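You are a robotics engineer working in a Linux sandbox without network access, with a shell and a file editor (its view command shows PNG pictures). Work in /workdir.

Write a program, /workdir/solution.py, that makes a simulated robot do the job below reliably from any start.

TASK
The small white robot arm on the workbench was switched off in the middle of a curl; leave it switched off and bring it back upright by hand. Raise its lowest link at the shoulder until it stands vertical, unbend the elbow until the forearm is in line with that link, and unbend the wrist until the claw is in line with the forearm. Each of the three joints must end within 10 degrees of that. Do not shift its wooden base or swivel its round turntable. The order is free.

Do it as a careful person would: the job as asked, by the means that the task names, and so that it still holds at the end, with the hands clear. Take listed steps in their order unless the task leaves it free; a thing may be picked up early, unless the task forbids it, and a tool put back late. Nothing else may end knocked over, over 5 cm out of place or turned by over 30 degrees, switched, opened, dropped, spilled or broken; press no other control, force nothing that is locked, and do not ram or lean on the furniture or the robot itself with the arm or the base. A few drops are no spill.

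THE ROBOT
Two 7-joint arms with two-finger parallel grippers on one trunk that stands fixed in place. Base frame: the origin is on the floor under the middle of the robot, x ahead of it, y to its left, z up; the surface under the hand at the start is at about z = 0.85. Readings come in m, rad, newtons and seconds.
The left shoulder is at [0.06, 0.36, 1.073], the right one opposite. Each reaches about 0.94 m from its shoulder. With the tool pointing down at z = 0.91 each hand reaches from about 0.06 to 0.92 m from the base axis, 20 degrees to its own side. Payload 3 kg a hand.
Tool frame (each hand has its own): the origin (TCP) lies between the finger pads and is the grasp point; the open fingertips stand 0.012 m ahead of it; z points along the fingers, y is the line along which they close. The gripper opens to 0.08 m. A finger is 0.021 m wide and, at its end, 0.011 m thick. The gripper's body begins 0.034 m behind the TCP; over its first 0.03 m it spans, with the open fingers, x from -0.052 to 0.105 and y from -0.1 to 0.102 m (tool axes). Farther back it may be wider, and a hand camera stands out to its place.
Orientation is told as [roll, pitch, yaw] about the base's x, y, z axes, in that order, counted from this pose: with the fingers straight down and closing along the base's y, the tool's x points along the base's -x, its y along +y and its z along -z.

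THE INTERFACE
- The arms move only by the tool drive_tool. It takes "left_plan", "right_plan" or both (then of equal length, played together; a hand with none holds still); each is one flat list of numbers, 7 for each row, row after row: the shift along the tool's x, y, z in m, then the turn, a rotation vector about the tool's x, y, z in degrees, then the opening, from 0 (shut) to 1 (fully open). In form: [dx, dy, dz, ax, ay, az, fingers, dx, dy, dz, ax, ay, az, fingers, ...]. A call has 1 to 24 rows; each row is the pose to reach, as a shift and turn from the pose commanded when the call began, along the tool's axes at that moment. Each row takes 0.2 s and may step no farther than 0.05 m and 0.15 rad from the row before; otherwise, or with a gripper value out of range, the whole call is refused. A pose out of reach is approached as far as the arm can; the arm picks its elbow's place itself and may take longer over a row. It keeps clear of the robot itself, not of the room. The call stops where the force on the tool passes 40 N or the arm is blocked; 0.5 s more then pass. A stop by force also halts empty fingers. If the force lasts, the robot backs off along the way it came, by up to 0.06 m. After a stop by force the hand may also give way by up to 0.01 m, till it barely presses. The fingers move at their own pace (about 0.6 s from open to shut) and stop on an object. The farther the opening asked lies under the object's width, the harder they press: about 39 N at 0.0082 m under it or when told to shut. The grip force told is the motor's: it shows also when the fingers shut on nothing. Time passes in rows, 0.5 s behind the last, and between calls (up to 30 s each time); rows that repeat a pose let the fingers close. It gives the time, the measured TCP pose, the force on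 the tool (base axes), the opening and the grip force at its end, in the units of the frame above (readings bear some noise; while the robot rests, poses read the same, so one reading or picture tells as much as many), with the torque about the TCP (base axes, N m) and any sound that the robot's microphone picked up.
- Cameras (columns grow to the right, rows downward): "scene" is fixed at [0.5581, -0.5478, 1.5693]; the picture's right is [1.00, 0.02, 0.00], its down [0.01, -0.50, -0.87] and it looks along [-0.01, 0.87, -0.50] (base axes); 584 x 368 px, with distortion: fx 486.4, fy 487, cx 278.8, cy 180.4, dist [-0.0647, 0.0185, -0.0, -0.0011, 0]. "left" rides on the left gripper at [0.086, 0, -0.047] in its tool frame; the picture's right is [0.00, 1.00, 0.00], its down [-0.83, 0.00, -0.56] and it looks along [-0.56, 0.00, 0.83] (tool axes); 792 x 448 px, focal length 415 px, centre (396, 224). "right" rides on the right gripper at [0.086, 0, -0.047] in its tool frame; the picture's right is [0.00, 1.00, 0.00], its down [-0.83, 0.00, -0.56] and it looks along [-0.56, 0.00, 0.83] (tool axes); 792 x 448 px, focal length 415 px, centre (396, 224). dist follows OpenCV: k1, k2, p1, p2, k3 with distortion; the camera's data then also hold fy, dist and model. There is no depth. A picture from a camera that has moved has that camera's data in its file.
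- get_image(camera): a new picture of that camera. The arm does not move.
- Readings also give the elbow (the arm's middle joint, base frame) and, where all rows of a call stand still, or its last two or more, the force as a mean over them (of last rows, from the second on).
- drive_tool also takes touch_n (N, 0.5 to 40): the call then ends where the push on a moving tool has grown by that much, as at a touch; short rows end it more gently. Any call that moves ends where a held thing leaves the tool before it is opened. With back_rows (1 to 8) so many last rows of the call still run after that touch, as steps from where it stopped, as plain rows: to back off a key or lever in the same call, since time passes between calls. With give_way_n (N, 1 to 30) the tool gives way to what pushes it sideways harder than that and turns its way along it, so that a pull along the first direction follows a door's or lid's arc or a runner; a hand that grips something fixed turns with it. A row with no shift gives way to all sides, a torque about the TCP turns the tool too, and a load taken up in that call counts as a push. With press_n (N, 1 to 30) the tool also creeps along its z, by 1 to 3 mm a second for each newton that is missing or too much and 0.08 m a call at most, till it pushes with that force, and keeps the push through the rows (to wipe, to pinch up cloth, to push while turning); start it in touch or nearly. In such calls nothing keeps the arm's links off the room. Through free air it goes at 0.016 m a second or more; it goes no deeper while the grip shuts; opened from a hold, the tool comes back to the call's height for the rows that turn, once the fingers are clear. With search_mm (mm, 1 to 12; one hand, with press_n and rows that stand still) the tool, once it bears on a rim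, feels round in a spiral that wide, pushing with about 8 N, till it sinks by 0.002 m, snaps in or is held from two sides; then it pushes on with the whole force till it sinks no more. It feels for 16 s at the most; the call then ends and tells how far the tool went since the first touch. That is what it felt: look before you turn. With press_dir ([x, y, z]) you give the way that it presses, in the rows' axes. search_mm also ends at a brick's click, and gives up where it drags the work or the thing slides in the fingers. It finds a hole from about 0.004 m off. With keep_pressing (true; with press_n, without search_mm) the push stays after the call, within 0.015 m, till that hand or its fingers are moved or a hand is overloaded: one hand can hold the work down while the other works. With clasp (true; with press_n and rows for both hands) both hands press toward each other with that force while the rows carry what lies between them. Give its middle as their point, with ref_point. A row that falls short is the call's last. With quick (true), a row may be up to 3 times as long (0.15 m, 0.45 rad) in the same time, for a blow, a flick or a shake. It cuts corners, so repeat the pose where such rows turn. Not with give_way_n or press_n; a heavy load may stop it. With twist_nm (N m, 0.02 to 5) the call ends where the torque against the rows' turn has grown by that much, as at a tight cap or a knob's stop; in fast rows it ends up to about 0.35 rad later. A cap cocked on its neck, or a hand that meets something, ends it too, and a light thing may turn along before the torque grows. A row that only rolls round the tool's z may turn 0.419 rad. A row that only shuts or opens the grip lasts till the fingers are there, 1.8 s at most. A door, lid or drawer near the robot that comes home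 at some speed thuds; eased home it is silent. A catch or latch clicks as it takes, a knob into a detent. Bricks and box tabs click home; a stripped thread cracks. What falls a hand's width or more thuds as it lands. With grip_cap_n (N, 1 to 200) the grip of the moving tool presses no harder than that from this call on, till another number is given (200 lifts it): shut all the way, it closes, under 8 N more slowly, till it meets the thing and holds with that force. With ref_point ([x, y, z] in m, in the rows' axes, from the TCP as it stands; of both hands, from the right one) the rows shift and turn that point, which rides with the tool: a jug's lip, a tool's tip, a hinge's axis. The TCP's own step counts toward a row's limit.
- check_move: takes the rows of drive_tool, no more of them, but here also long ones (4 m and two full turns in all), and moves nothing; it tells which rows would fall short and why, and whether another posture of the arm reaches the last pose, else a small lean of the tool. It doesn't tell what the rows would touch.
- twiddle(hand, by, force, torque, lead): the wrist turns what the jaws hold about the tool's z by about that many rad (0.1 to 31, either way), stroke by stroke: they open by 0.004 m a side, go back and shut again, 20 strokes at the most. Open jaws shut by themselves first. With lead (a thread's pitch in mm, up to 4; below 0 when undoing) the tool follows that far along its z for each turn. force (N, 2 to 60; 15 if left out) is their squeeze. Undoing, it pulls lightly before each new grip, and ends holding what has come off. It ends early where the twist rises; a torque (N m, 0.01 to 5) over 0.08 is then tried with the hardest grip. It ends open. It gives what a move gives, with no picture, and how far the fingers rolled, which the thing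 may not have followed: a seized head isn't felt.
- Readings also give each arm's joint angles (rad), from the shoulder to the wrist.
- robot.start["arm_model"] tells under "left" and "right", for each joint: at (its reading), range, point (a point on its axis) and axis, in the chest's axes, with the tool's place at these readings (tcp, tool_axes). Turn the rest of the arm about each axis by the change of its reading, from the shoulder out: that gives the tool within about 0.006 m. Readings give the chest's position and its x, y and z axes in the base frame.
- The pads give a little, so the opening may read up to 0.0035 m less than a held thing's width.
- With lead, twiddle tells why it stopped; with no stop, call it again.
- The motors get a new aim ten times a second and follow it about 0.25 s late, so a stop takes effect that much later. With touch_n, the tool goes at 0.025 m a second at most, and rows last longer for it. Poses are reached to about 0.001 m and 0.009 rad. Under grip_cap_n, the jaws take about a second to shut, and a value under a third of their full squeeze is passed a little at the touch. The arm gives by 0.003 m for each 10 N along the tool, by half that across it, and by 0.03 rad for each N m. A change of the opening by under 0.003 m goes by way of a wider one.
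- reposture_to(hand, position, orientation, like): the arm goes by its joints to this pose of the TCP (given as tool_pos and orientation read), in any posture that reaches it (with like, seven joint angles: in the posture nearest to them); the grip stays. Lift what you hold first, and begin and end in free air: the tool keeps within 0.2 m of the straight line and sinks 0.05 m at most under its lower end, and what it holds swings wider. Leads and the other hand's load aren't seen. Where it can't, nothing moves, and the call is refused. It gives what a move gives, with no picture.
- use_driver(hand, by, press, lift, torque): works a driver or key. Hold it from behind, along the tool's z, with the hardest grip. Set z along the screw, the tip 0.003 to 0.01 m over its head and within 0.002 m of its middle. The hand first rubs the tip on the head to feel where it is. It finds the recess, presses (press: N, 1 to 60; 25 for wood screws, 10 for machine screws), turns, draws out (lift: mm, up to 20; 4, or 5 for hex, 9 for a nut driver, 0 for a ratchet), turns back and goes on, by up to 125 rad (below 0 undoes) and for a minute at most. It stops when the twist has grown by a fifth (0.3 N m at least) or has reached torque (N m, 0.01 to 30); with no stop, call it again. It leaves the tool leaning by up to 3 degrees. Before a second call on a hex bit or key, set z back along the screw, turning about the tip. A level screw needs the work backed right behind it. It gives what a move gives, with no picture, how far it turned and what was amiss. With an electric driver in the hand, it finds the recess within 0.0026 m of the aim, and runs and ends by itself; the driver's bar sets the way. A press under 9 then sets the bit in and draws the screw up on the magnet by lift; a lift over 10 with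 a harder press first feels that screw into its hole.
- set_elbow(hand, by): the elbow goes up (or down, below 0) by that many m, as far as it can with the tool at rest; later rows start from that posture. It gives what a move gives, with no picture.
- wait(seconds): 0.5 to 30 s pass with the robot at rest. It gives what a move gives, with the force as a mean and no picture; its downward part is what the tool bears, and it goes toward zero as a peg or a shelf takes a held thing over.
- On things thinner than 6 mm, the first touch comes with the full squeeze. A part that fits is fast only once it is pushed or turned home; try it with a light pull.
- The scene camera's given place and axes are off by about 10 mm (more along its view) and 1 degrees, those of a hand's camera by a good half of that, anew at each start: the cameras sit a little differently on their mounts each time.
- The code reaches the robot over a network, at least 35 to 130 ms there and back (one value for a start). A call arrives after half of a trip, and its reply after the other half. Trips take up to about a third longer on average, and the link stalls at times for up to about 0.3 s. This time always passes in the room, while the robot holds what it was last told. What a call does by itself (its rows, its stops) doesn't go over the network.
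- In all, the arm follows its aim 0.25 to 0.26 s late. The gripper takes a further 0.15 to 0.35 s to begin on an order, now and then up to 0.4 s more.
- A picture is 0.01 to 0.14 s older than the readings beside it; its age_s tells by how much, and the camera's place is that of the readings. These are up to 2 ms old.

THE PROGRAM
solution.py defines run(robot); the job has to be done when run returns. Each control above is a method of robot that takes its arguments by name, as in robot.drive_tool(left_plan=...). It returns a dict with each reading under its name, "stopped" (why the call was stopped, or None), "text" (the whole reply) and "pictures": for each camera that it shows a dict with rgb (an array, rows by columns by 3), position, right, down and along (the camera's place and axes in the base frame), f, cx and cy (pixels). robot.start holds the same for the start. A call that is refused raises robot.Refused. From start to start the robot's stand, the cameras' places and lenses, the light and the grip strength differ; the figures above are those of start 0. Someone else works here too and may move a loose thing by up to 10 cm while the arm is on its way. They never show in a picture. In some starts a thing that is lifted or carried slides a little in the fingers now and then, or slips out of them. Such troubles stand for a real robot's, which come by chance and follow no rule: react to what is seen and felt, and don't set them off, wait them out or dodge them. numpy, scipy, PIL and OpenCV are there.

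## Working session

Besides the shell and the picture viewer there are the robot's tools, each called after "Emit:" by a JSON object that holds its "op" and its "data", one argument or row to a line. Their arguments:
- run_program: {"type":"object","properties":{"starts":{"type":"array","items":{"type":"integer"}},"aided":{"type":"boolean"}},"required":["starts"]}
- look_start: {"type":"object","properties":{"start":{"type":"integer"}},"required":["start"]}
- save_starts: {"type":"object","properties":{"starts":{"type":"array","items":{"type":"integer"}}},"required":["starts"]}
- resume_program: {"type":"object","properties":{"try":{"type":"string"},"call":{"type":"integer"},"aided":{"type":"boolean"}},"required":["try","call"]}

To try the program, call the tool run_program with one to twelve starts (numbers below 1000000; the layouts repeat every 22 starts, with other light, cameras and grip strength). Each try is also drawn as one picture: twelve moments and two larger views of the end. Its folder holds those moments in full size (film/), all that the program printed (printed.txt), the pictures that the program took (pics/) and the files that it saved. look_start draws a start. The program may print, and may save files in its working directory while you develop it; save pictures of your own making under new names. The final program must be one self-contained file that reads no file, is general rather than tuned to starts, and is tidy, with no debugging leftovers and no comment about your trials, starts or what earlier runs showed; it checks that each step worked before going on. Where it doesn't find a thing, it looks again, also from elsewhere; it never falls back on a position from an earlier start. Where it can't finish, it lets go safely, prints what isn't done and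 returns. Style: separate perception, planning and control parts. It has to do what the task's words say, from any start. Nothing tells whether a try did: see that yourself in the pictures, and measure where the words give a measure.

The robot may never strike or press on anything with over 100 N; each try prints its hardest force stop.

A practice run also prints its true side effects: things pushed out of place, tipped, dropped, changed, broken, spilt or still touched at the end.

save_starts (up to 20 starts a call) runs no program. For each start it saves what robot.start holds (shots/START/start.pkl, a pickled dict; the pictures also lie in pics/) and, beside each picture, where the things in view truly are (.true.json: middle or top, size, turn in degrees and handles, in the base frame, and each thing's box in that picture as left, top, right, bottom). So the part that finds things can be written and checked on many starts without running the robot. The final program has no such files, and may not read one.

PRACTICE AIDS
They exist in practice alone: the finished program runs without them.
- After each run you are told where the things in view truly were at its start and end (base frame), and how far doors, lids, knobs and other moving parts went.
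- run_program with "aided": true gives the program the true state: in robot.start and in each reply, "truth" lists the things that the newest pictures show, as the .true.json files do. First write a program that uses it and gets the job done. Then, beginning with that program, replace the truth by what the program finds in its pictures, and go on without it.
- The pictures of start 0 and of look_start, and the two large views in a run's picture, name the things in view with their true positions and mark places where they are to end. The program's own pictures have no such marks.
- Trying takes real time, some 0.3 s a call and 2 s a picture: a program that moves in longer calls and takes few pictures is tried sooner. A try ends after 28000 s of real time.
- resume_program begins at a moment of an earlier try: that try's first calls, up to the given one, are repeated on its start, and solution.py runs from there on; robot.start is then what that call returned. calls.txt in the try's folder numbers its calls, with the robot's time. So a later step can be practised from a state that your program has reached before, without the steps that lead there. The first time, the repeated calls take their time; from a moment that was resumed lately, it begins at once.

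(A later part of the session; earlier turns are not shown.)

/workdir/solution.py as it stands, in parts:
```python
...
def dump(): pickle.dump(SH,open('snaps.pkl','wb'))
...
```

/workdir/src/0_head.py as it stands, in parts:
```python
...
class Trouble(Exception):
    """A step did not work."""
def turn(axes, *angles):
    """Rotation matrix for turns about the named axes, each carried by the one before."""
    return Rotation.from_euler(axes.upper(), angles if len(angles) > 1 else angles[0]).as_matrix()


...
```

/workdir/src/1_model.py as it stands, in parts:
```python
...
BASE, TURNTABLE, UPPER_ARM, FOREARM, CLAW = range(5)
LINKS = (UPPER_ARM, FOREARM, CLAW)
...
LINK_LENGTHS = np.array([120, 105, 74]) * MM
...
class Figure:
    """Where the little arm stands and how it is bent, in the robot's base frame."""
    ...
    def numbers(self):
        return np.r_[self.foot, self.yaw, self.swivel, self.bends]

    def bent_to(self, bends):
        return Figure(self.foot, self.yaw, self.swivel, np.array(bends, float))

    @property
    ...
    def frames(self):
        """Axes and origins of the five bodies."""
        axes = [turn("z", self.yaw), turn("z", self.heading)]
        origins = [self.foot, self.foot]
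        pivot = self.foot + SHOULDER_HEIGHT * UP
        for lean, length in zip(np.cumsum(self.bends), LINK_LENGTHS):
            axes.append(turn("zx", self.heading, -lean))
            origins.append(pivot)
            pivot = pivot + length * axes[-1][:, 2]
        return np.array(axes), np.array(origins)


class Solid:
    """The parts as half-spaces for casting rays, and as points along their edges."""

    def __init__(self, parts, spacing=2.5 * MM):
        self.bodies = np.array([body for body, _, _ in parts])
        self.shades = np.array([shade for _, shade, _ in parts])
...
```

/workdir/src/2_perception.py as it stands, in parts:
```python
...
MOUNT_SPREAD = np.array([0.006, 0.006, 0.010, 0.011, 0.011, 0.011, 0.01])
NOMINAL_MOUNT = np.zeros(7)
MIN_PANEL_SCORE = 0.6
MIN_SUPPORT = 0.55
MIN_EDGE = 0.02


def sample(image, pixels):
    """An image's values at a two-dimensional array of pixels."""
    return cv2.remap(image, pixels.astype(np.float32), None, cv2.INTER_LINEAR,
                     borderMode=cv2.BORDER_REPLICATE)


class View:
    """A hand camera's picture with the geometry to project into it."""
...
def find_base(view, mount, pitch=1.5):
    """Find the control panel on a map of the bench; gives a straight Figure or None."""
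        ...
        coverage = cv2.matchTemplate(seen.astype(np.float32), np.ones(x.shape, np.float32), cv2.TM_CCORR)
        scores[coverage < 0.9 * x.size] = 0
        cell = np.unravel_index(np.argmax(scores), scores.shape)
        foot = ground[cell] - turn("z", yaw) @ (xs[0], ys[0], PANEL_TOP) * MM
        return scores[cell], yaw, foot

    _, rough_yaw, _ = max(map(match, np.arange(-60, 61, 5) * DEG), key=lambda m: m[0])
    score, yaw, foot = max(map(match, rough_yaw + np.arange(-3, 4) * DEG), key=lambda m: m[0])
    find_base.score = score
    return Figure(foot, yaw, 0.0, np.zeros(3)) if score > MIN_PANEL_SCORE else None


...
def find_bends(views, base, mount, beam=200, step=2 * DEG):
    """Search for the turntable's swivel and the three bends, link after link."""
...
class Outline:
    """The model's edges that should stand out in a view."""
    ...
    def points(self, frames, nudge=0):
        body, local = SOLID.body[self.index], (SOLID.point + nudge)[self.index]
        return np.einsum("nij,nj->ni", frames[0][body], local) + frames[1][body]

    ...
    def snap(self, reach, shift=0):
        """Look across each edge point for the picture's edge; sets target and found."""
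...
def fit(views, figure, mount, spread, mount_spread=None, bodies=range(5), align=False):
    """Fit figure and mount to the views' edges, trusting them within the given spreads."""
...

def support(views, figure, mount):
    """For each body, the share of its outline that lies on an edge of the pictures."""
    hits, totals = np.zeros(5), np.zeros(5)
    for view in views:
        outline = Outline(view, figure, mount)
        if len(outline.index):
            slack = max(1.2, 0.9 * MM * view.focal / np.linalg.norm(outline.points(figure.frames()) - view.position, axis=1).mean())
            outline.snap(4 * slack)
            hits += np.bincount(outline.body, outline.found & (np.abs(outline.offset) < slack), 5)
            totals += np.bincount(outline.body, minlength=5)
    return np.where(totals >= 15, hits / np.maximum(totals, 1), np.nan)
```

```bash
cd /workdir && python - <<'EOF'
s=open('src/2_perception.py').read()
s=s.replace("    find_base.score = score\n","")
s=s.replace('''NOMINAL_MOUNT = np.zeros(7)
MIN_PANEL_SCORE = 0.6
MIN_SUPPORT = 0.55
MIN_EDGE = 0.02
''','''NOMINAL_MOUNT = np.zeros(7)

# How far a figure's foot (m), yaw, swivel and bends (rad) may be off before each kind of fit.
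BASE_SPREAD = np.array([0.015, 0.015, 0.005, 0.05, 0, 0, 0, 0])
FIGURE_SPREAD = np.array([0.005, 0.005, 0.003, 0.03, 0.05, 0.1, 0.1, 0.1])
CLOSE_UP_SPREAD = np.array([0, 0.0005, 0.0005, 0, 0, 0.005, 0.005, 0.005])

MIN_PANEL_SCORE = 0.6
MIN_SUPPORT = 0.48
MIN_EDGE = 0.02
''')
a=s.index('def support(')
s=s[:a]+'''def support(views, figure, mount):
    """For each body, the share of its outline that lies on an edge; 0 if too little is in view."""
    hits, totals = np.zeros(5), np.zeros(5)
    for view in views:
        outline = Outline(view, figure, mount)
        if len(outline.index):
            distance = np.linalg.norm(outline.points(figure.frames()) - view.position, axis=1).mean()
            slack = max(1.2, 0.9 * MM * view.focal / distance)
            outline.snap(4 * slack)
            hits += np.bincount(outline.body, outline.found & (np.abs(outline.offset) < slack), 5)
            totals += np.bincount(outline.body, minlength=5)
    return np.where(totals >= 15, hits / np.maximum(totals, 1), 0)


def measure(views, base, mount, mount_spread=None):
    """The figure on a known base, the mount, and whether the pictures bear both out."""
    figure, mount = fit(views, find_bends(views, base, mount), mount, FIGURE_SPREAD, mount_spread)
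    return figure, mount, bool(np.all(support(views, figure, mount)[TURNTABLE:] > MIN_SUPPORT))


def still_there(view, figure, mount, link):
    """Whether a close picture shows the link where the figure has it."""
    seen, _ = fit([view], figure, mount, CLOSE_UP_SPREAD)
    shift = np.linalg.norm(seen.joints()[link - UPPER_ARM:][:2] - figure.joints()[link - UPPER_ARM:][:2], axis=1)
    return shift.max() < 5 * MM and support([view], seen, mount)[link] > MIN_SUPPORT


'''
open('src/2_perception.py','w').write(s)
s=open('src/1_model.py').read()
s=s.replace('''        return np.array(axes), np.array(origins)

''','''        return np.array(axes), np.array(origins)

    def joints(self):
        """The shoulder, the elbow, the wrist and the claw's tip."""
        axes, origins = self.frames()
        return np.vstack([origins[UPPER_ARM:], origins[CLAW] + LINK_LENGTHS[-1] * axes[CLAW][:, 2]])

''',1)
s=s.replace('''    def bent_to(self, bends):
        return Figure(self.foot, self.yaw, self.swivel, np.array(bends, float))
''','''    def straightened(self, joint):
        return Figure(self.foot, self.yaw, self.swivel, np.where(np.arange(3) == joint, 0, self.bends))
''')
open('src/1_model.py','w').write(s.rstrip('\n')+'\n\n\n')
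EOF
cat > src/3_planning.py <<'EOF'
# ---------------------------------------------------------------------------
# Planning
# ---------------------------------------------------------------------------

ALLOWED_BEND = 10 * DEG
GOOD_BEND = 4 * DEG

DOWN_AXES = np.diag([-1.0, 1.0, -1.0])
# The tool in a link's axes: pointing along the joint axis, its camera toward the link's end.
SIDE_AXES = np.array([[0.0, 0.0, 1.0], [0.0, -1.0, 0.0], [1.0, 0.0, 0.0]])
# Joint angles at which either arm points ahead with room to roll its hand.
SIDE_POSTURE = [1.1, -0.3, 0.0, 2.3, -1.7, 0.9, -0.9]
OUTWARD = {"left": 1, "right": -1}

# In the tool's axes: the camera, and the corners of the gripper's body that hang lowest.
CAMERA_PLACE = np.array([0.086, 0.0, -0.047])
CAMERA_LOOK = np.array([-0.563, 0.0, 0.827])
HAND_CORNERS = np.array([(x, side * y, -0.04) for x, y in ((-0.03, 0.102), (-0.052, 0.05)) for side in (-1, 1)])
CONTROLS_TOP = 50 * MM
CLEARANCE = 10 * MM

# The hand stops this far short of its grip to look; the first is beyond any shift of the base.
STAND_OFFS = (0.12, 0.05)


@dataclass
class Pose:
    position: np.ndarray
    axes: np.ndarray

    def shifted(self, shift):
        """This pose moved along its own axes."""
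        return Pose(self.position + self.axes @ shift, self.axes)

    def backed(self, distance):
        return self.shifted((0, 0, -distance))

    def way_to(self, other):
        """Shift and rotation vector to another pose, in this pose's axes."""
        return ((other.position - self.position) @ self.axes,
                Rotation.from_matrix(self.axes.T @ other.axes).as_rotvec())

    def path_to(self, other, step, swing=0.13):
        shift, twist = self.way_to(other)
        count = int(np.ceil(max(np.linalg.norm(shift) / step, np.linalg.norm(twist) / swing, 1)))
        return [Pose(self.position + share * self.axes @ shift,
                     self.axes @ Rotation.from_rotvec(share * twist).as_matrix())
                for share in np.arange(1, count + 1) / count]


def side_axes(heading, lean, pitch=0.0):
    return turn("zyx", heading, pitch, -lean) @ SIDE_AXES


LOOKOUT = Pose(np.array([0.42, 0.0, 1.30]), side_axes(0, 0, 22 * DEG))


def hanging(side, x, outward, z):
    """A pose with the fingers down, on that hand's own side."""
    return Pose(np.array([x, OUTWARD[side] * outward, z]), DOWN_AXES)


def search_poses():
    return [(side, hanging(side, *spot))
            for spot in ((0.42, 0.15, 1.30), (0.30, 0.20, 1.35), (0.45, 0.35, 1.30)) for side in OUTWARD]


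def working_side(base):
    """The hand that reaches across to the grips, as its wrist then has the most room."""
    grips = base.foot + turn("z", base.yaw) @ (0, 0.035, 0)
    return "right" if grips[1] - grips[0] * np.tan(base.yaw) > 0 else "left"


def view_pose(figure, target, distance, lean, swing, pitch):
    """The pose whose camera looks at the target; angles in degrees."""
    axes = side_axes(figure.heading + swing * DEG, lean * DEG, pitch * DEG)
    return Pose(target - axes @ (CAMERA_PLACE + distance * CAMERA_LOOK), axes)


def middle(figure):
    joints = figure.joints()
    return (joints.min(axis=0) + joints.max(axis=0)) / 2


def panel_views(base):
    """Poses that show the control panel along with the arm, the nearest first."""
    target = base.foot + turn("z", base.yaw) @ (-0.03, 0.04, 0.115)
    return [view_pose(base, target, 0.38, 0, 0, 10), view_pose(base, target, 0.45, 0, 0, 22), LOOKOUT]


def survey_views(figure, side, attempt):
    """Poses that differ enough to tell the camera's mount from the arm's place."""
    target = (3 * middle(figure) + figure.joints()[0]) / 4 + 0.012 * UP
    farther, pitch = 0.03 * attempt, 6 * attempt
    return [view_pose(figure, target, 0.32 + farther, -35, 0, pitch),
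            view_pose(figure, target, 0.30 + farther, 10, 25 * OUTWARD[side], pitch - 5),
            view_pose(figure, target, 0.32 + farther, 50, 0, pitch)]


def check_views(figure):
    return [view_pose(figure, middle(figure), 0.32, 50, 0, 0),
            view_pose(figure, middle(figure), 0.34, 0, 0, -5)]


def next_joint(figure):
    """The lowest joint that is still bent, or None."""
    bent = np.flatnonzero(np.abs(figure.bends) > GOOD_BEND)
    return int(bent[0]) if len(bent) else None


@dataclass
class Pinch:
    """How a link is held: shallowly, by its near side, so as not to catch the wire on its back."""
    radius: float   # from the joint, along the link
    depth: float    # from the arm's middle plane, along the joint axis
    width: float    # of the link there
    lead: float     # the hand rolls this far ahead, as the pads give under the joint's friction


PINCHES = (Pinch(0.078, -0.018, 0.0285, 1.5 * DEG),
           Pinch(0.045, -0.015, 0.0205, 0.5 * DEG),
           Pinch(0.027, -0.006, 0.0217, 0.3 * DEG))


class Arc:
    """The hand's way round one joint, from the link's present lean to straight."""

    def __init__(self, figure, joint):
        self.pinch, self.heading = PINCHES[joint], figure.heading
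        self.centre = figure.joints()[joint] + turn("z", self.heading) @ (self.pinch.depth, 0, 0)
        self.start, self.goal = figure.bends[:joint + 1].sum(), figure.bends[:joint].sum()
        self.floor = figure.foot[2] + CONTROLS_TOP + CLEARANCE

    def pose(self, lean, lead=0.0):
        along = side_axes(self.heading, lean)[:, 0]
        return Pose(self.centre + self.pinch.radius * along, side_axes(self.heading, lean - lead))

    def stages(self, step=5 * DEG):
        """The leans on the way, as a half-way and an end value for each stage."""
        count = int(np.ceil(abs(self.goal - self.start) / step))
        return np.linspace(self.start, self.goal, 2 * count + 1)[1:].reshape(count, 2)

    def waypoints(self):
        poses = [self.pose(lean) for lean in np.linspace(self.start, self.goal, 4)]
        return [poses[0].backed(STAND_OFFS[0]), *poses, poses[-1].backed(STAND_OFFS[0])]

    def clears_controls(self):
        return all(pose.shifted(corner).position[2] > self.floor
                   for pose in self.waypoints() for corner in HAND_CORNERS)


EOF
cat > src/4_control.py <<'EOF'
# ---------------------------------------------------------------------------
# Control
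# ---------------------------------------------------------------------------

MAX_ROWS = 24
FULL_GAP = 0.08
PINCH_OPENING = 0.75
PINCH_FORCE = 22
WIDTH_TOLERANCE = 3.5 * MM
TOUCH_FORCE = 2.0
MAX_ARC_FORCE = 8.0
# Per stage of an arc the hand yields this much to a push: m/N along its axes, and rad/(N m).
YIELD_SHIFT = np.array([0.07, 0.0, 0.12]) * MM
YIELD_ROLL = 0.03
MAX_GRIPS = 8


class Hand:
    """One gripper: the pose it was sent to, and what it last reported."""

    def __init__(self, robot, side):
        self.robot, self.side = robot, side
        self.rest_posture = list(robot.start[side + "_joint angles"])
        self.read(robot.start)
        self.aim, self.opening = self.pose, 1.0

    def read(self, reply):
        axes = Rotation.from_euler("xyz", reply[self.side + "_orientation"]).as_matrix() @ DOWN_AXES
        self.pose = Pose(np.array(reply[self.side + "_tool_pos"], float), axes)
        self.force = np.array(reply[self.side + "_force"], float)
        self.gap = reply[self.side + "_gripper_width"]

    def is_at(self, pose):
        shift, twist = self.pose.way_to(pose)
        return np.linalg.norm(shift) < 10 * MM and np.linalg.norm(twist) < 3 * DEG

    def plan(self, poses):
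        rows = [(*shift, *np.degrees(twist), self.opening) for shift, twist in map(self.aim.way_to, poses)]
        return {self.side + "_plan": [float(number) for row in rows for number in row]}

    def reaches(self, poses):
        return "fall short" not in self.robot.check_move(**self.plan(poses))["text"]

    def drive(self, poses, **options):
        """Follow the poses; tells whether the hand got to the last one."""
        for first in range(0, len(poses), MAX_ROWS):
            rows = poses[first:first + MAX_ROWS]
            reply = self.robot.drive_tool(**self.plan(rows), **options)
            self.read(reply)
            if reply["stopped"] or not self.is_at(rows[-1]):
                self.aim = self.pose
                return False
            self.aim = rows[-1]
        return True

    def move(self, pose, step=0.04, **options):
        return self.drive(self.aim.path_to(pose, step) + [pose] * 2, **options)

    def feel_to(self, pose):
        return self.move(pose, 0.01, touch_n=TOUCH_FORCE)

    def set_fingers(self, opening, **options):
        self.opening = opening
        self.drive([self.aim] * 5, **options)

    def reposture(self, pose, posture):
        with warnings.catch_warnings():
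            warnings.simplefilter("ignore")
            orientation = Rotation.from_matrix(pose.axes @ DOWN_AXES).as_euler("xyz")
        self.read(self.robot.reposture_to(hand=self.side, position=pose.position.tolist(),
                                          orientation=orientation.tolist(), like=posture))
        self.aim = self.pose
        if not self.is_at(pose):
            raise Trouble(f"the {self.side} arm did not take up its posture")

    def look(self):
        return View(self.robot.get_image(camera=self.side)["pictures"][self.side], self.gap)

    def look_from(self, pose):
        """A picture from the pose, or from as near to it as the arm gets."""
        self.move(pose)
        return self.look()


class Job:
    def __init__(self, robot):
        self.robot = robot
        self.hands = {side: Hand(robot, side) for side in OUTWARD}
        self.hand = None
        self.mount = NOMINAL_MOUNT
        self.figure = None
        self.measured = False
        self.way_out = None

    def locate(self):
        """Find the base in the start pictures, or else from other places."""
        for side in ("right", "left"):
            self.figure = find_base(View(self.robot.start["pictures"][side], FULL_GAP), NOMINAL_MOUNT)
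            if self.figure:
                return
        for side, pose in search_poses():
            self.figure = find_base(self.hands[side].look_from(pose), NOMINAL_MOUNT)
            if self.figure:
                return
        raise Trouble("the little arm was not found")

    def take_up(self, side):
        """Park the other hand and bring this one to the lookout, pointing ahead."""
        other = next(hand for hand in self.hands.values() if hand.side != side)
        parked = hanging(other.side, 0.38, 0.42, 1.30)
        if other is self.hand:
            other.move(LOOKOUT)
            other.reposture(hanging(other.side, 0.42, 0.1, 1.33), other.rest_posture)
        self.hand, self.mount = None, NOMINAL_MOUNT
        hand = self.hands[side]
        if not (other.move(parked) and hand.move(hanging(side, 0.42, 0.1, 1.33))):
            raise Trouble("the hands did not get to their places")
        hand.reposture(LOOKOUT, SIDE_POSTURE)
        self.hand = hand

    def sight_panel(self):
        for pose in panel_views(self.figure):
            view = self.hand.look_from(pose)
            base = find_base(view, self.mount)
            if base:
                return view, base
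        raise Trouble("the little arm's control panel is out of sight")

    def survey(self):
        """Measure the little arm and the camera's mount from scratch."""
        self.measured = False
        for attempt in range(3):
            panel_view, base = self.sight_panel()
            rough = Figure(base.foot, base.yaw, 0.0, find_bends([panel_view], base, self.mount).bends)
            views = [panel_view] + [self.hand.look_from(pose)
                                    for pose in survey_views(rough, self.hand.side, attempt)]
            base, mount = fit(views, base, self.mount, BASE_SPREAD, MOUNT_SPREAD, bodies=[BASE], align=True)
            figure, mount, self.measured = measure(views, base, mount, MOUNT_SPREAD)
            if self.measured:
                self.figure, self.mount = figure, mount
                return
        raise Trouble("the little arm's joints could not be made out")

    def check(self, expected):
        """Measure the bends again, from scratch if the base is not where it was."""
        views = [self.hand.look_from(pose) for pose in check_views(expected)]
        figure, _, self.measured = measure(views, expected, self.mount)
        if self.measured:
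            self.figure = figure
        else:
            self.survey()

    def approach(self, arc, joint):
        """Bring the open fingers round the link; gives how far the hand stood off its aim."""
        hand, grip = self.hand, arc.pose(arc.start)
        hand.opening = PINCH_OPENING
        for stand_off, go in zip(STAND_OFFS, (hand.move, hand.feel_to)):
            if not go(grip.backed(stand_off)):
                raise Trouble("the way to the link is blocked")
            self.way_out = STAND_OFFS[0] - stand_off
            if not still_there(hand.look(), self.figure, self.mount, LINKS[joint]):
                raise Trouble("the link is not where it was")

    def pinch(self, arc):
        pass
EOF
```

```text
(no output)
```

```bash
cd /workdir && python - <<'EOF'
s=open('src/4_control.py').read()
a=s.index('    def approach(self, arc, joint):')
s=s[:a]+'''    def approach(self, arc):
        """Bring the open fingers round the link, looking on the way that it is still there."""
        hand, grip = self.hand, arc.pose(arc.start)
        hand.opening = PINCH_OPENING
        for stand_off, go in zip(STAND_OFFS, (hand.move, hand.feel_to)):
            if not go(grip.backed(stand_off)):
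                raise Trouble("the way to the link is blocked")
            if not still_there(hand.look(), self.figure, self.mount, arc.joint):
                raise Trouble("the link is not where it was")
        if not hand.feel_to(grip):
            raise Trouble("the fingers touched something on the way in")

    def pinch(self, arc):
        """Take the hand's own position error out of the arc, then close on the link."""
        hand = self.hand
        arc.centre = arc.centre + hand.aim.position - hand.pose.position
        hand.feel_to(arc.pose(arc.start))
        hand.set_fingers(0.0, grip_cap_n=PINCH_FORCE)
        self.check_hold(arc)

    def check_hold(self, arc):
        if abs(self.hand.gap - arc.pinch.width) > WIDTH_TOLERANCE:
            raise Trouble(f"the fingers stand {self.hand.gap / MM:.0f} mm apart, which is not the link's width")
        if np.linalg.norm(self.hand.force) > MAX_ARC_FORCE:
            raise Trouble(f"the link resists with {np.linalg.norm(self.hand.force):.0f} N")

    def lead_round(self, arc):
        """Turn the held link in short stages, yielding to every push that would drag the base."""
        hand, shift = self.hand, np.zeros(3)
        lead = arc.pinch.lead * np.sign(arc.start - arc.goal)
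        for half_way, end in arc.stages():
            push = hand.force @ hand.aim.axes
            shift += YIELD_SHIFT * push
            lead -= YIELD_ROLL * push[1] * arc.pinch.radius
            if not hand.drive([arc.pose(lean, lead).shifted(shift) for lean in (half_way, end, end, end)]):
                raise Trouble("the hand could not follow the joint's arc")
            self.check_hold(arc)

    def let_go(self):
        hand = self.hand
        hand.set_fingers(PINCH_OPENING)
        if hand.gap < PINCH_OPENING * FULL_GAP - 10 * MM:
            raise Trouble("the fingers did not open")
        hand.move(hand.aim.backed(RETREAT), 0.02)
        hand.opening = 1.0

    def straighten(self, arc):
        self.measured = False
        try:
            self.approach(arc)
            self.pinch(arc)
            self.lead_round(arc)
        except Trouble as trouble:
            print(f"At the {JOINT_NAMES[arc.joint]}, {trouble}; looking again.")
        finally:
            self.let_go()

    def work(self):
        self.locate()
        self.take_up(working_side(self.figure))
        self.survey()
        self.as_found = self.figure
        tries = np.zeros(3, int)
        while (joint := next_joint(self.figure, tries)) is not None:
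            tries[joint] += 1
            arc = Arc(self.figure, joint)
            if not arc.clears_controls():
                raise Trouble(f"at the {JOINT_NAMES[joint]} the hand would come too near the controls")
            if self.hand.reaches(arc.waypoints()):
                self.straighten(arc)
                self.check(self.figure.straightened(joint))
            else:
                self.take_up(opposite(self.hand.side))
                self.survey()

    def withdraw(self):
        if self.hand:
            self.hand.move(LOOKOUT)

    def report(self):
        if not self.measured:
            print("Not done: shoulder, elbow and wrist could not be confirmed straight.")
            return
        for name, bend in zip(JOINT_NAMES, self.figure.bends):
            verdict = "Done" if abs(bend) < ALLOWED_BEND else "Not done"
            print(f"{verdict}: the {name} is {bend / DEG:+.1f} degrees from straight.")
        shift = np.linalg.norm((self.figure.foot - self.as_found.foot)[:2])
        print(f"The base is {shift / MM:.1f} mm from where it was found, and the turntable has turned by "
              f"{(self.figure.heading - self.as_found.heading) / DEG:+.1f} degrees.")


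def run(robot):
    job = Job(robot)
    for step in (job.work, job.withdraw):
        try:
            step()
        except (Trouble, robot.Refused) as trouble:
            print(f"Stopped: {trouble}.")
    job.report()
'''
s=s.replace('MAX_GRIPS = 8\n','RETREAT = 0.10\n')
s=s.replace('''        self.figure = None
        self.measured = False
        self.way_out = None
''','''        self.figure = self.as_found = None
        self.measured = False
''')
s=s.replace("other = next(hand for hand in self.hands.values() if hand.side != side)\n        parked = hanging(other.side, 0.38, 0.42, 1.30)\n","hand, other = self.hands[side], self.hands[opposite(side)]\n")
s=s.replace("other.reposture(hanging(other.side, 0.42, 0.1, 1.33), other.rest_posture)","other.reposture(hanging(other.side, *READY_SPOT), other.rest_posture)")
s=s.replace('''        hand = self.hands[side]
        if not (other.move(parked) and hand.move(hanging(side, 0.42, 0.1, 1.33))):''','''        if not (other.move(hanging(other.side, *PARKING_SPOT)) and hand.move(hanging(side, *READY_SPOT))):''')
open('src/4_control.py','w').write(s)

s=open('src/3_planning.py').read()
s=s.replace("GOOD_BEND = 4 * DEG\n","# The bend that is left alone, by the number of tries that the joint has had.\nGOOD_BENDS = np.radians([4, 4, 6, 8, 8, np.inf])\n")
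s=s.replace('''def next_joint(figure):
    """The lowest joint that is still bent, or None."""
    bent = np.flatnonzero(np.abs(figure.bends) > GOOD_BEND)''','''def next_joint(figure, tries):
    """The lowest joint that needs another try, or None."""
    bent = np.flatnonzero(np.abs(figure.bends) > GOOD_BENDS[tries])''')
s=s.replace('''OUTWARD = {"left": 1, "right": -1}
''','''OUTWARD = {"left": 1, "right": -1}

# Places for a hand with its fingers down, as (ahead, outward, up).
READY_SPOT = (0.42, 0.10, 1.33)
PARKING_SPOT = (0.38, 0.42, 1.30)
SEARCH_SPOTS = ((0.42, 0.15, 1.30), (0.30, 0.20, 1.35), (0.45, 0.35, 1.30))
''')
s=s.replace('''def search_poses():
    return [(side, hanging(side, *spot))
            for spot in ((0.42, 0.15, 1.30), (0.30, 0.20, 1.35), (0.45, 0.35, 1.30)) for side in OUTWARD]
''','''def opposite(side):
    return "right" if side == "left" else "left"
''')
s=s.replace("self.pinch, self.heading = PINCHES[joint], figure.heading","self.joint, self.pinch, self.heading = joint, PINCHES[joint], figure.heading")
open('src/3_planning.py','w').write(s)
s=open('src/4_control.py').read()
s=s.replace('''        for side, pose in search_poses():
            self.figure = find_base(self.hands[side].look_from(pose), NOMINAL_MOUNT)''','''        for spot, side in product(SEARCH_SPOTS, OUTWARD):
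            self.figure = find_base(self.hands[side].look_from(hanging(side, *spot)), NOMINAL_MOUNT)''')
open('src/4_control.py','w').write(s)
s=open('src/2_perception.py').read()
a=s.index('def still_there')
s=s[:a]+'''def still_there(view, figure, mount, joint):
    """Whether a close picture shows the link above a joint where the figure has it."""
    seen, _ = fit([view], figure, mount, CLOSE_UP_SPREAD)
    shifts = np.linalg.norm(seen.joints() - figure.joints(), axis=1)[joint:joint + 2]
    return shifts.max() < 4 * MM and support([view], seen, mount)[LINKS[joint]] > MIN_SUPPORT


'''
open('src/2_perception.py','w').write(s)
EOF
cat > dev_tail.py <<'EOF'

import pickle, time
_LOG=[]
_look=Hand.look
def _l(self):
    rep=self.robot.get_image(camera=self.side)
    _LOG.append(dict(cam=self.side,pic=rep['pictures'][self.side],gap=self.gap,truth=rep.get('truth')))
    return View(rep['pictures'][self.side],self.gap)
Hand.look=_l
_support=support
def support(views,figure,mount):
    s=_support(views,figure,mount);n=figure.numbers()
    print('  sup',len(views),s.round(2),(n[:3]*1000).round(1),np.degrees(n[3:]).round(1))
    _LOG.append(dict(fig=n,mount=mount))
    return s
_hold=Job.check_hold
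_F=[]
def _h(self,arc):
    _F.append(self.hand.force@self.hand.aim.axes);_hold(self,arc)
Job.check_hold=_h
_lg=Job.let_go
def _g(self):
    if _F:
        F=np.array(_F);print('  F first',F[0].round(1),'mean',F.mean(0).round(1),'max %.1f'%np.linalg.norm(F,axis=1).max(),'gap',self.hand.gap,'miss',((self.hand.pose.position-self.hand.aim.position)*1000).round(1));_F.clear()
    _lg(self)
Job.let_go=_g
_run=run
def run(robot):
    try: _run(robot)
    finally: pickle.dump(_LOG,open('log.pkl','wb'))
EOF
cat src/*.py dev_tail.py > solution.py && python -c "import solution" && python --version && python - <<'EOF'
import sys;sys.path.insert(0,'/workdir')
from solution import *
np.set_printoptions(precision=3,suppress=True)
f=Figure(np.array([.67,-.01,.85]),0,0,np.radians([35,60,50]))
print([p.position for p in panel_views(f)]);print([p.position for p in survey_views(f,'right',0)])
for j in range(3):
    a=Arc(f,j);print(a.clears_controls(),min(p.shifted(c).position[2] for p in a.waypoints() for c in HAND_CORNERS));f=f.straightened(j);print([p.position for p in check_views(f)])
EOF
```

```text
Python 3.13.15
[array([0.399, 0.03 , 1.137]), array([0.401, 0.03 , 1.242]), array([0.42, 0.  , 1.3 ])]
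[array([0.452, 0.017, 1.071]), array([0.488, 0.172, 1.058]), array([0.452, 0.143, 1.054])]
True 0.9258145016180649
[array([0.452, 0.142, 1.092]), array([0.428, 0.07 , 1.116])]
True 0.9841654088139872
[array([0.452, 0.09 , 1.142]), array([0.428, 0.018, 1.166])]
True 1.0899351039728045
[array([0.452, 0.062, 1.155]), array([ 0.428, -0.01 ,  1.179])]
```

Emit:
{"op": "run_program", "data": {
  "starts": [100,101,102]
}}

```text
start 100: the program ran to its end; ended at 155 s after 86 calls; force stops 0; side effects: none; picture: runs/008_start100/film.png
truly, at the start (base frame, m): upper arm link middle [0.67, 0.028, 1.0], turned to 35.0 degrees (shut -90.0, open 90.0); forearm link middle [0.67, 0.111, 1.039], turned to 60.0 degrees (shut -75.0, open 105.0); wrist link middle [0.671, 0.178, 1.013], turned to 50.0 degrees (shut -90.0, open 90.0); claw finger middle [0.659, 0.196, 0.987], slid to 0.0 (shut 0.0, open 0.017); long nylon spacer middle [0.864, 0.187, 1.197], turned -90.0 degrees; hex bolt middle [0.888, 0.175, 1.186], turned 88.0 degrees; large parts bin middle [0.907, 0.175, 1.211], turned -90.0 degrees; hex bolt middle [0.912, 0.176, 1.187], turned -95.0 degrees
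truly, at the end (base frame, m): upper arm link middle [0.67, -0.01, 1.012], turned to 0.2 degrees (shut -90.0, open 90.0); forearm link middle [0.67, -0.008, 1.117], turned to 1.8 degrees (shut -75.0, open 105.0); wrist link middle [0.671, -0.005, 1.196], turned to -0.4 degrees (shut -90.0, open 90.0); claw finger middle [0.659, -0.004, 1.227], slid to 0.0 (shut 0.0, open 0.017); turn dial middle [0.573, -0.075, 0.893], turned to -0.0 degrees (shut -70.0, open 70.0); arm power switch middle [0.578, 0.063, 0.89], slid to 0.0 (shut 0.0, open 0.014); home key middle [0.579, -0.01, 0.884], slid to -0.0 (shut 0.0, open 0.002); curl key middle [0.579, 0.017, 0.884], slid to -0.0 (shut 0.0, open 0.002); grip key middle [0.579, -0.037, 0.884], slid to -0.0 (shut 0.0, open 0.002)
truly, parts that move: upper arm link turns from -90 (shut) to 90 (open) degrees: 35 at the start, -0.2 to 35 on the way, 0.2 at the end; forearm link turns from -75 (shut) to 105 (open) degrees: 60 at the start, 1.8 to 60.4 on the way, 1.8 at the end; wrist link turns from -90 (shut) to 90 (open) degrees: 50 at the start, -0.4 to 51.2 on the way, -0.4 at the end; claw finger slides from 0 (shut) to 17 (open) mm: 0 at the start, 0 to 0 on the way, 0 at the end; turn dial turns from -70 (shut) to 70 (open) degrees: 0 at the start, 0 to 0 on the way, -0 at the end; arm power switch slides from 0 (shut) to 14 (open) mm: 0 at the start, 0 to 0 on the way, 0 at the end; home key slides from 0 (shut) to 2 (open) mm: -0 at the start, -0 to -0 on the way, -0 at the end; curl key slides from 0 (shut) to 2 (open) mm: -0 at the start, -0 to -0 on the way, -0 at the end
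  sup 4 [0.76 0.7  0.84 0.76 0.82] [670.2 -10.4 850.3] [-0.  -0.  35.1 60.  49.8]
  sup 1 [0.67 0.71 0.89 0.88 0.  ] [670.2 -10.1 850.1] [-0.  -0.  35.1 59.9 49.8]
  sup 1 [0.   0.64 0.89 0.83 0.  ] [670.2 -10.4 849.9] [-0.  -0.  35.2 59.9 49.8]
  F first [ 0.3 -0.2 -0.1] mean [ 0.5 -1.   0.5] max 3.9 gap 0.0289 miss [-0.5 -0.1  0.3]
  sup 2 [0.7  0.73 0.77 0.73 0.66] [670.5 -10.5 850.2] [-0.2 -0.   0.6 60.5 50.4]
  sup 1 [0.57 0.67 0.82 0.74 1.  ] [670.5 -10.4 850.1] [-0.2 -0.   0.6 60.4 50.4]
  sup 1 [0.   0.   0.76 0.76 0.81] [670.5 -10.6 849.7] [-0.2 -0.   0.7 60.4 50.4]
  F first [-0.2 -0.5  0.9] mean [0.1 0.3 0.7] max 4.8 gap 0.0207 miss [-0.2 -0.2  0.4]
  sup 2 [0.65 0.77 0.78 0.73 0.84] [670.  -10.6 850.5] [-0.   0.3  0.1  2.  51.2]
  sup 1 [0.   0.   0.54 0.75 0.88] [670.  -10.1 850.6] [-0.   0.3  0.2  1.9 51.1]
  sup 1 [0.   0.   0.   0.9  0.82] [670.  -10.6 850.4] [-0.   0.3  0.1  2.  51.2]
  F first [ 0.6  0.7 -0.4] mean [-0.3 -0.2  0.3] max 3.4 gap 0.0217 miss [0.3 0.6 0.1]
  sup 2 [0.69 0.86 0.81 0.78 0.83] [670.1 -10.3 850.3] [ 0.  -0.2  0.3  1.9 -0.1]
Done: the shoulder is +0.3 degrees from straight.
Done: the elbow is +1.9 degrees from straight.
Done: the wrist is -0.1 degrees from straight.
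The base is 0.2 mm from where it was found, and the turntable has turned by -0.2 degrees.

start 101: the program ran to its end; ended at 160 s after 86 calls; force stops 0; side effects: none; picture: runs/008_start101/film.png
truly, at the start (base frame, m): upper arm link middle [0.67, -0.071, 1.0], turned to 35.0 degrees (shut -90.0, open 90.0); forearm link middle [0.67, 0.011, 1.039], turned to 60.0 degrees (shut -75.0, open 105.0); wrist link middle [0.671, 0.078, 1.013], turned to 50.0 degrees (shut -90.0, open 90.0); claw finger middle [0.659, 0.096, 0.987], slid to 0.0 (shut 0.0, open 0.017); long nylon spacer middle [0.864, 0.087, 1.197], turned -90.0 degrees
truly, at the end (base frame, m): upper arm link middle [0.67, -0.11, 1.012], turned to 0.3 degrees (shut -90.0, open 90.0); forearm link middle [0.67, -0.106, 1.117], turned to 3.3 degrees (shut -75.0, open 105.0); wrist link middle [0.671, -0.101, 1.196], turned to -0.4 degrees (shut -90.0, open 90.0); claw finger middle [0.659, -0.1, 1.227], slid to 0.0 (shut 0.0, open 0.017); arm power switch middle [0.578, -0.037, 0.89], slid to 0.0 (shut 0.0, open 0.014)
truly, parts that move: upper arm link turns from -90 (shut) to 90 (open) degrees: 35 at the start, -0.3 to 35 on the way, 0.3 at the end; forearm link turns from -75 (shut) to 105 (open) degrees: 60 at the start, 3.2 to 60.5 on the way, 3.3 at the end; wrist link turns from -90 (shut) to 90 (open) degrees: 50 at the start, -0.4 to 51.3 on the way, -0.4 at the end; claw finger slides from 0 (shut) to 17 (open) mm: 0 at the start, 0 to 0 on the way, 0 at the end; arm power switch slides from 0 (shut) to 14 (open) mm: 0 at the start, 0 to 0 on the way, 0 at the end; curl key slides from 0 (shut) to 2 (open) mm: -0 at the start, -0 to -0 on the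 way, -0 at the end; home key slides from 0 (shut) to 2 (open) mm: -0 at the start, -0 to -0 on the way, -0 at the end; grip key slides from 0 (shut) to 2 (open) mm: -0 at the start, -0 to -0 on the way, -0 at the end
  sup 4 [0.78 0.73 0.89 0.74 0.82] [ 670.2 -109.9  850.9] [ 0.  -0.  35.2 59.9 50.1]
  sup 1 [0.6  0.8  0.89 0.86 0.  ] [ 670.2 -109.6  850.9] [ 0.  -0.  35.3 60.  50.2]
  sup 1 [0.   0.67 0.98 0.72 0.  ] [ 670.2 -110.   850.5] [ 0.  -0.  35.3 60.  50.2]
  F first [ 0.5 -0.   0.2] mean [-0.2 -0.3 -0.2] max 3.7 gap 0.0282 miss [0.  0.9 0.3]
  sup 2 [0.71 0.74 0.76 0.71 0.67] [ 670.2 -110.1  850.9] [-0.1 -0.3  1.3 60.2 50.4]
  sup 1 [0.57 0.66 0.72 0.78 1.  ] [ 670.2 -110.2  850.4] [-0.1 -0.3  1.3 60.3 50.4]
  sup 1 [0.   0.   0.66 0.78 0.82] [ 670.2 -110.2  850.3] [-0.1 -0.3  1.3 60.4 50.5]
  F first [ 1.1 -0.5  0.2] mean [-0.5  0.8  0.3] max 4.1 gap 0.0206 miss [-0.7  0.7  0.5]
  sup 2 [0.64 0.76 0.72 0.74 0.83] [ 670.8 -110.5  850.9] [-0.1 -0.6  0.   3.4 51.3]
  sup 1 [0.   0.   0.46 0.77 0.86] [ 670.8 -110.4  850.8] [-0.1 -0.6 -0.1  3.4 51.3]
  sup 1 [0.   0.   0.   0.82 0.88] [ 670.8 -110.5  850.8] [-0.1 -0.6 -0.   3.4 51.3]
  F first [-0.6  0.   0.7] mean [ 0.2  0.1 -0.1] max 3.4 gap 0.0214 miss [ 0.5  1.8 -0.3]
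  sup 2 [0.7  0.79 0.75 0.83 0.84] [ 670.1 -110.3  850.8] [ 0.2 -1.   0.5  3.2 -0. ]
Done: the shoulder is +0.5 degrees from straight.
Done: the elbow is +3.2 degrees from straight.
Done: the wrist is -0.0 degrees from straight.
The base is 0.4 mm from where it was found, and the turntable has turned by -0.9 degrees.

start 102: the program ran to its end; ended at 157 s after 86 calls; force stops 0; side effects: none; picture: runs/008_start102/film.png
truly, at the start (base frame, m): upper arm link middle [0.67, -0.021, 1.0], turned to 35.0 degrees (shut -90.0, open 90.0); forearm link middle [0.67, 0.061, 1.039], turned to 60.0 degrees (shut -75.0, open 105.0); wrist link middle [0.671, 0.128, 1.013], turned to 50.0 degrees (shut -90.0, open 90.0); claw finger middle [0.659, 0.146, 0.987], slid to 0.0 (shut 0.0, open 0.017); long nylon spacer middle [0.864, 0.137, 1.197], turned -90.0 degrees
truly, at the end (base frame, m): upper arm link middle [0.67, -0.06, 1.012], turned to -0.1 degrees (shut -90.0, open 90.0); forearm link middle [0.67, -0.059, 1.117], turned to 1.7 degrees (shut -75.0, open 105.0); wrist link middle [0.671, -0.057, 1.196], turned to 0.1 degrees (shut -90.0, open 90.0); claw finger middle [0.659, -0.056, 1.227], slid to 0.0 (shut 0.0, open 0.017); arm power switch middle [0.578, 0.013, 0.89], slid to 0.0 (shut 0.0, open 0.014); curl key middle [0.579, -0.033, 0.884], slid to -0.0 (shut 0.0, open 0.002); home key middle [0.579, -0.06, 0.884], slid to -0.0 (shut 0.0, open 0.002)
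truly, parts that move: upper arm link turns from -90 (shut) to 90 (open) degrees: 35 at the start, -0.5 to 35 on the way, -0.1 at the end; forearm link turns from -75 (shut) to 105 (open) degrees: 60 at the start, 1.6 to 60.4 on the way, 1.7 at the end; wrist link turns from -90 (shut) to 90 (open) degrees: 50 at the start, 0.1 to 51.6 on the way, 0.1 at the end; claw finger slides from 0 (shut) to 17 (open) mm: 0 at the start, 0 to 0 on the way, 0 at the end; arm power switch slides from 0 (shut) to 14 (open) mm: 0 at the start, 0 to 0 on the way, 0 at the end; curl key slides from 0 (shut) to 2 (open) mm: -0 at the start, -0 to -0 on the way, -0 at the end; home key slides from 0 (shut) to 2 (open) mm: -0 at the start, -0 to -0 on the way, -0 at the end; grip key slides from 0 (shut) to 2 (open) mm: -0 at the start, -0 to -0 on the way, -0 at the end
  sup 4 [0.77 0.74 0.89 0.74 0.87] [670.5 -60.3 851.1] [ 0.  -0.  35.2 59.9 50.1]
  sup 1 [0.68 0.76 0.95 0.89 0.  ] [670.5 -60.2 851. ] [ 0.  -0.  35.2 59.8 50.1]
  sup 1 [0.   0.62 0.96 0.76 0.  ] [670.5 -60.3 850.8] [ 0.  -0.  35.3 59.8 50.1]
  F first [-0.8  0.1  0.9] mean [-0.2 -0.3  0.4] max 3.7 gap 0.0282 miss [ 0.2 -0.  -0.2]
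  sup 2 [0.69 0.74 0.8  0.71 0.66] [670.7 -60.5 850.9] [-0.1 -0.3  0.2 60.4 50.3]
  sup 1 [0.6  0.67 0.74 0.8  0.93] [670.7 -60.6 850.6] [-0.1 -0.3  0.3 60.4 50.3]
  sup 1 [0.   0.   0.76 0.78 0.95] [670.7 -60.7 850.6] [-0.1 -0.3  0.2 60.5 50.4]
  F first [ 0.6 -0.3  0.7] mean [0.1 0.7 0.3] max 3.3 gap 0.0202 miss [ 0.4  0.8 -0.3]
  sup 2 [0.69 0.77 0.7  0.71 0.85] [670.6 -60.6 851.1] [ 0.  -0.3  0.2  1.8 51.2]
  sup 1 [0.   0.   0.51 0.71 0.85] [670.6 -60.5 851.1] [ 0.  -0.3  0.2  1.7 51.2]
  sup 1 [0.   0.   0.   0.87 0.85] [670.6 -60.7 851.1] [ 0.  -0.3  0.1  1.8 51.2]
  F first [ 0.3  0.7 -0.6] mean [-0.5 -0.2 -0.1] max 2.7 gap 0.0219 miss [ 0.5  0.4 -0. ]
  sup 2 [0.72 0.86 0.83 0.8  0.84] [670.8 -60.6 851. ] [-0.1 -0.2  0.   1.6  0.5]
Done: the shoulder is +0.0 degrees from straight.
Done: the elbow is +1.6 degrees from straight.
Done: the wrist is +0.5 degrees from straight.
The base is 0.4 mm from where it was found, and the turntable has turned by -0.3 degrees.
```

View /workdir/runs/008_start101/film.png

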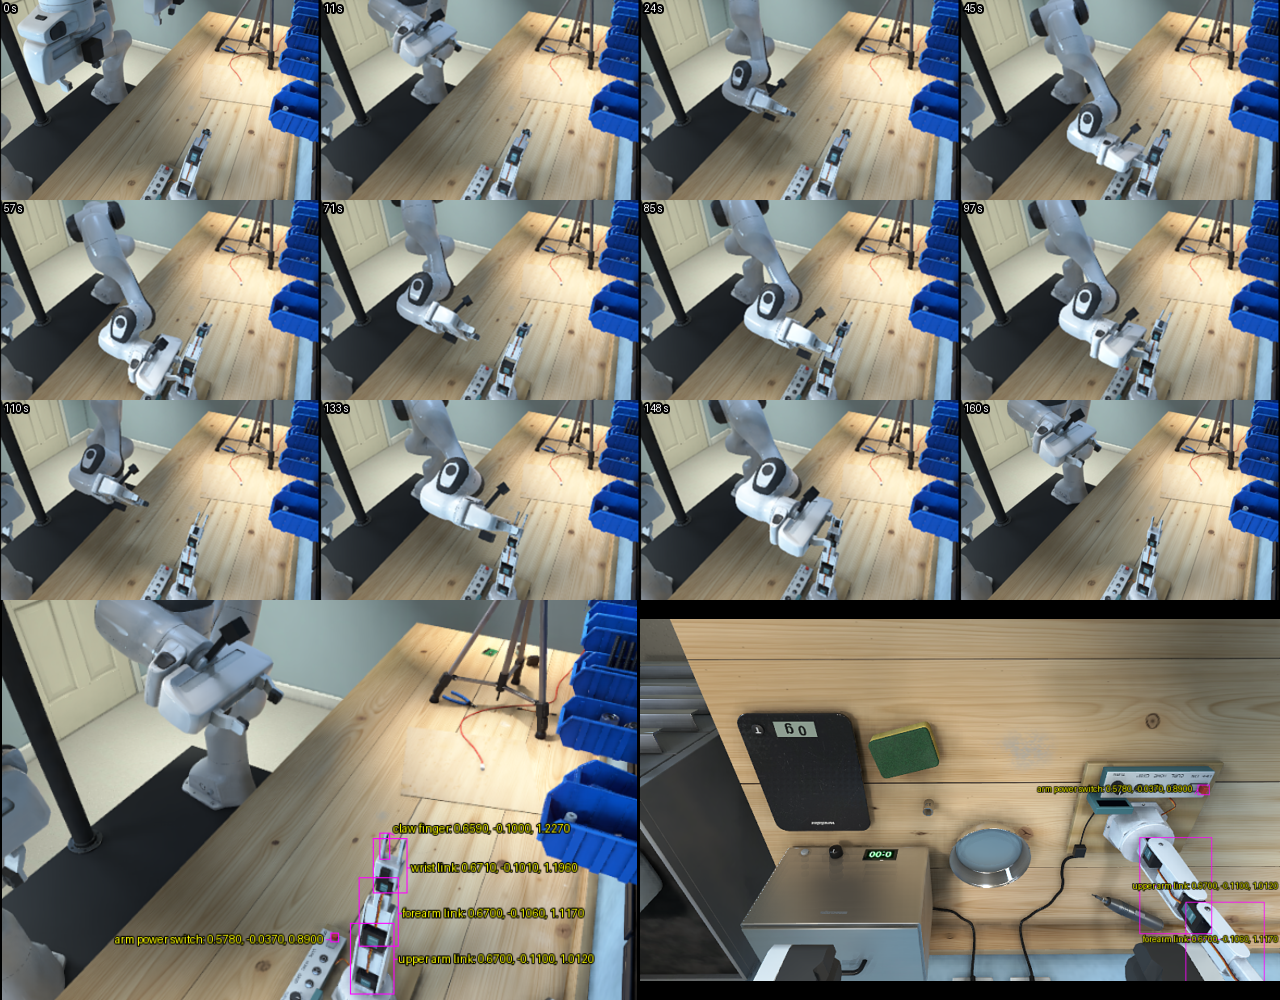

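```bash
cd /workdir && python - <<'EOF'
s=open('src/3_planning.py').read()
s=s.replace('''    lead: float     # the hand rolls this far ahead, as the pads give under the joint's friction
''','''    lead: float     # the hand rolls this far ahead, as the pads give under the joint's friction
    overrun: float  # and it goes this far past straight, as the link has play between them
''')
s=s.replace('''PINCHES = (Pinch(0.078, -0.018, 0.0285, 1.5 * DEG),
           Pinch(0.045, -0.015, 0.0205, 0.5 * DEG),
           Pinch(0.027, -0.006, 0.0217, 0.3 * DEG))''','''PINCHES = (Pinch(0.078, -0.018, 0.0285, 1.5 * DEG, 0.5 * DEG),
           Pinch(0.045, -0.015, 0.0205, 0.5 * DEG, 1.5 * DEG),
           Pinch(0.027, -0.006, 0.0217, 0.3 * DEG, 0.0))''')
s=s.replace('''        self.start, self.goal = figure.bends[:joint + 1].sum(), figure.bends[:joint].sum()
''','''        sense = np.sign(figure.bends[joint])
        self.start = figure.bends[:joint + 1].sum()
        self.goal = figure.bends[:joint].sum() - sense * self.pinch.overrun
        self.lead = sense * self.pinch.lead
''')
open('src/3_planning.py','w').write(s)
s=open('src/4_control.py').read()
s=s.replace('''        hand, shift = self.hand, np.zeros(3)
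        lead = arc.pinch.lead * np.sign(arc.start - arc.goal)
''','''        hand, shift, lead = self.hand, np.zeros(3), arc.lead
''')
open('src/4_control.py','w').write(s)
EOF
ls runs/008_start100; cat > scen.py <<'EOF'

import os
_run2=run
def run(robot):
    global find_base,working_side,GOOD_BENDS
    print(os.getcwd(), robot.start['right_tool_pos'])
    # wrong belief after the first survey; first look fails; hand swap at the elbow; regrips
    n={'fb':0,'sv':0,'re':0}
    fb=find_base
    def f(v,m):
        n['fb']+=1
        if n['fb']<=5:
            r=fb(v,m);print('  look',n['fb'],r and r.foot.round(3));return None
        return fb(v,m)
    find_base=f
    sv=Job.survey
    def s(self):
        sv(self);n['sv']+=1
        if n['sv']==1: self.figure=Figure(self.figure.foot+[0.03,0.07,0],0.,0.,self.figure.bends)
    Job.survey=s
    re=Hand.reaches
    def r(self,p):
        n['re']+=1;x=re(self,p);print('  reaches',self.side,x);return x and n['re']!=3
    Hand.reaches=r
    GOOD_BENDS=np.radians([.1,.1,6,8,8,np.inf])
    _run2(robot)
EOF
cat src/*.py dev_tail.py scen.py > solution.py && python -c "import solution"
```

```text
calls.txt
film
film.png
log.pkl
pics
printed.txt
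solution.py
```

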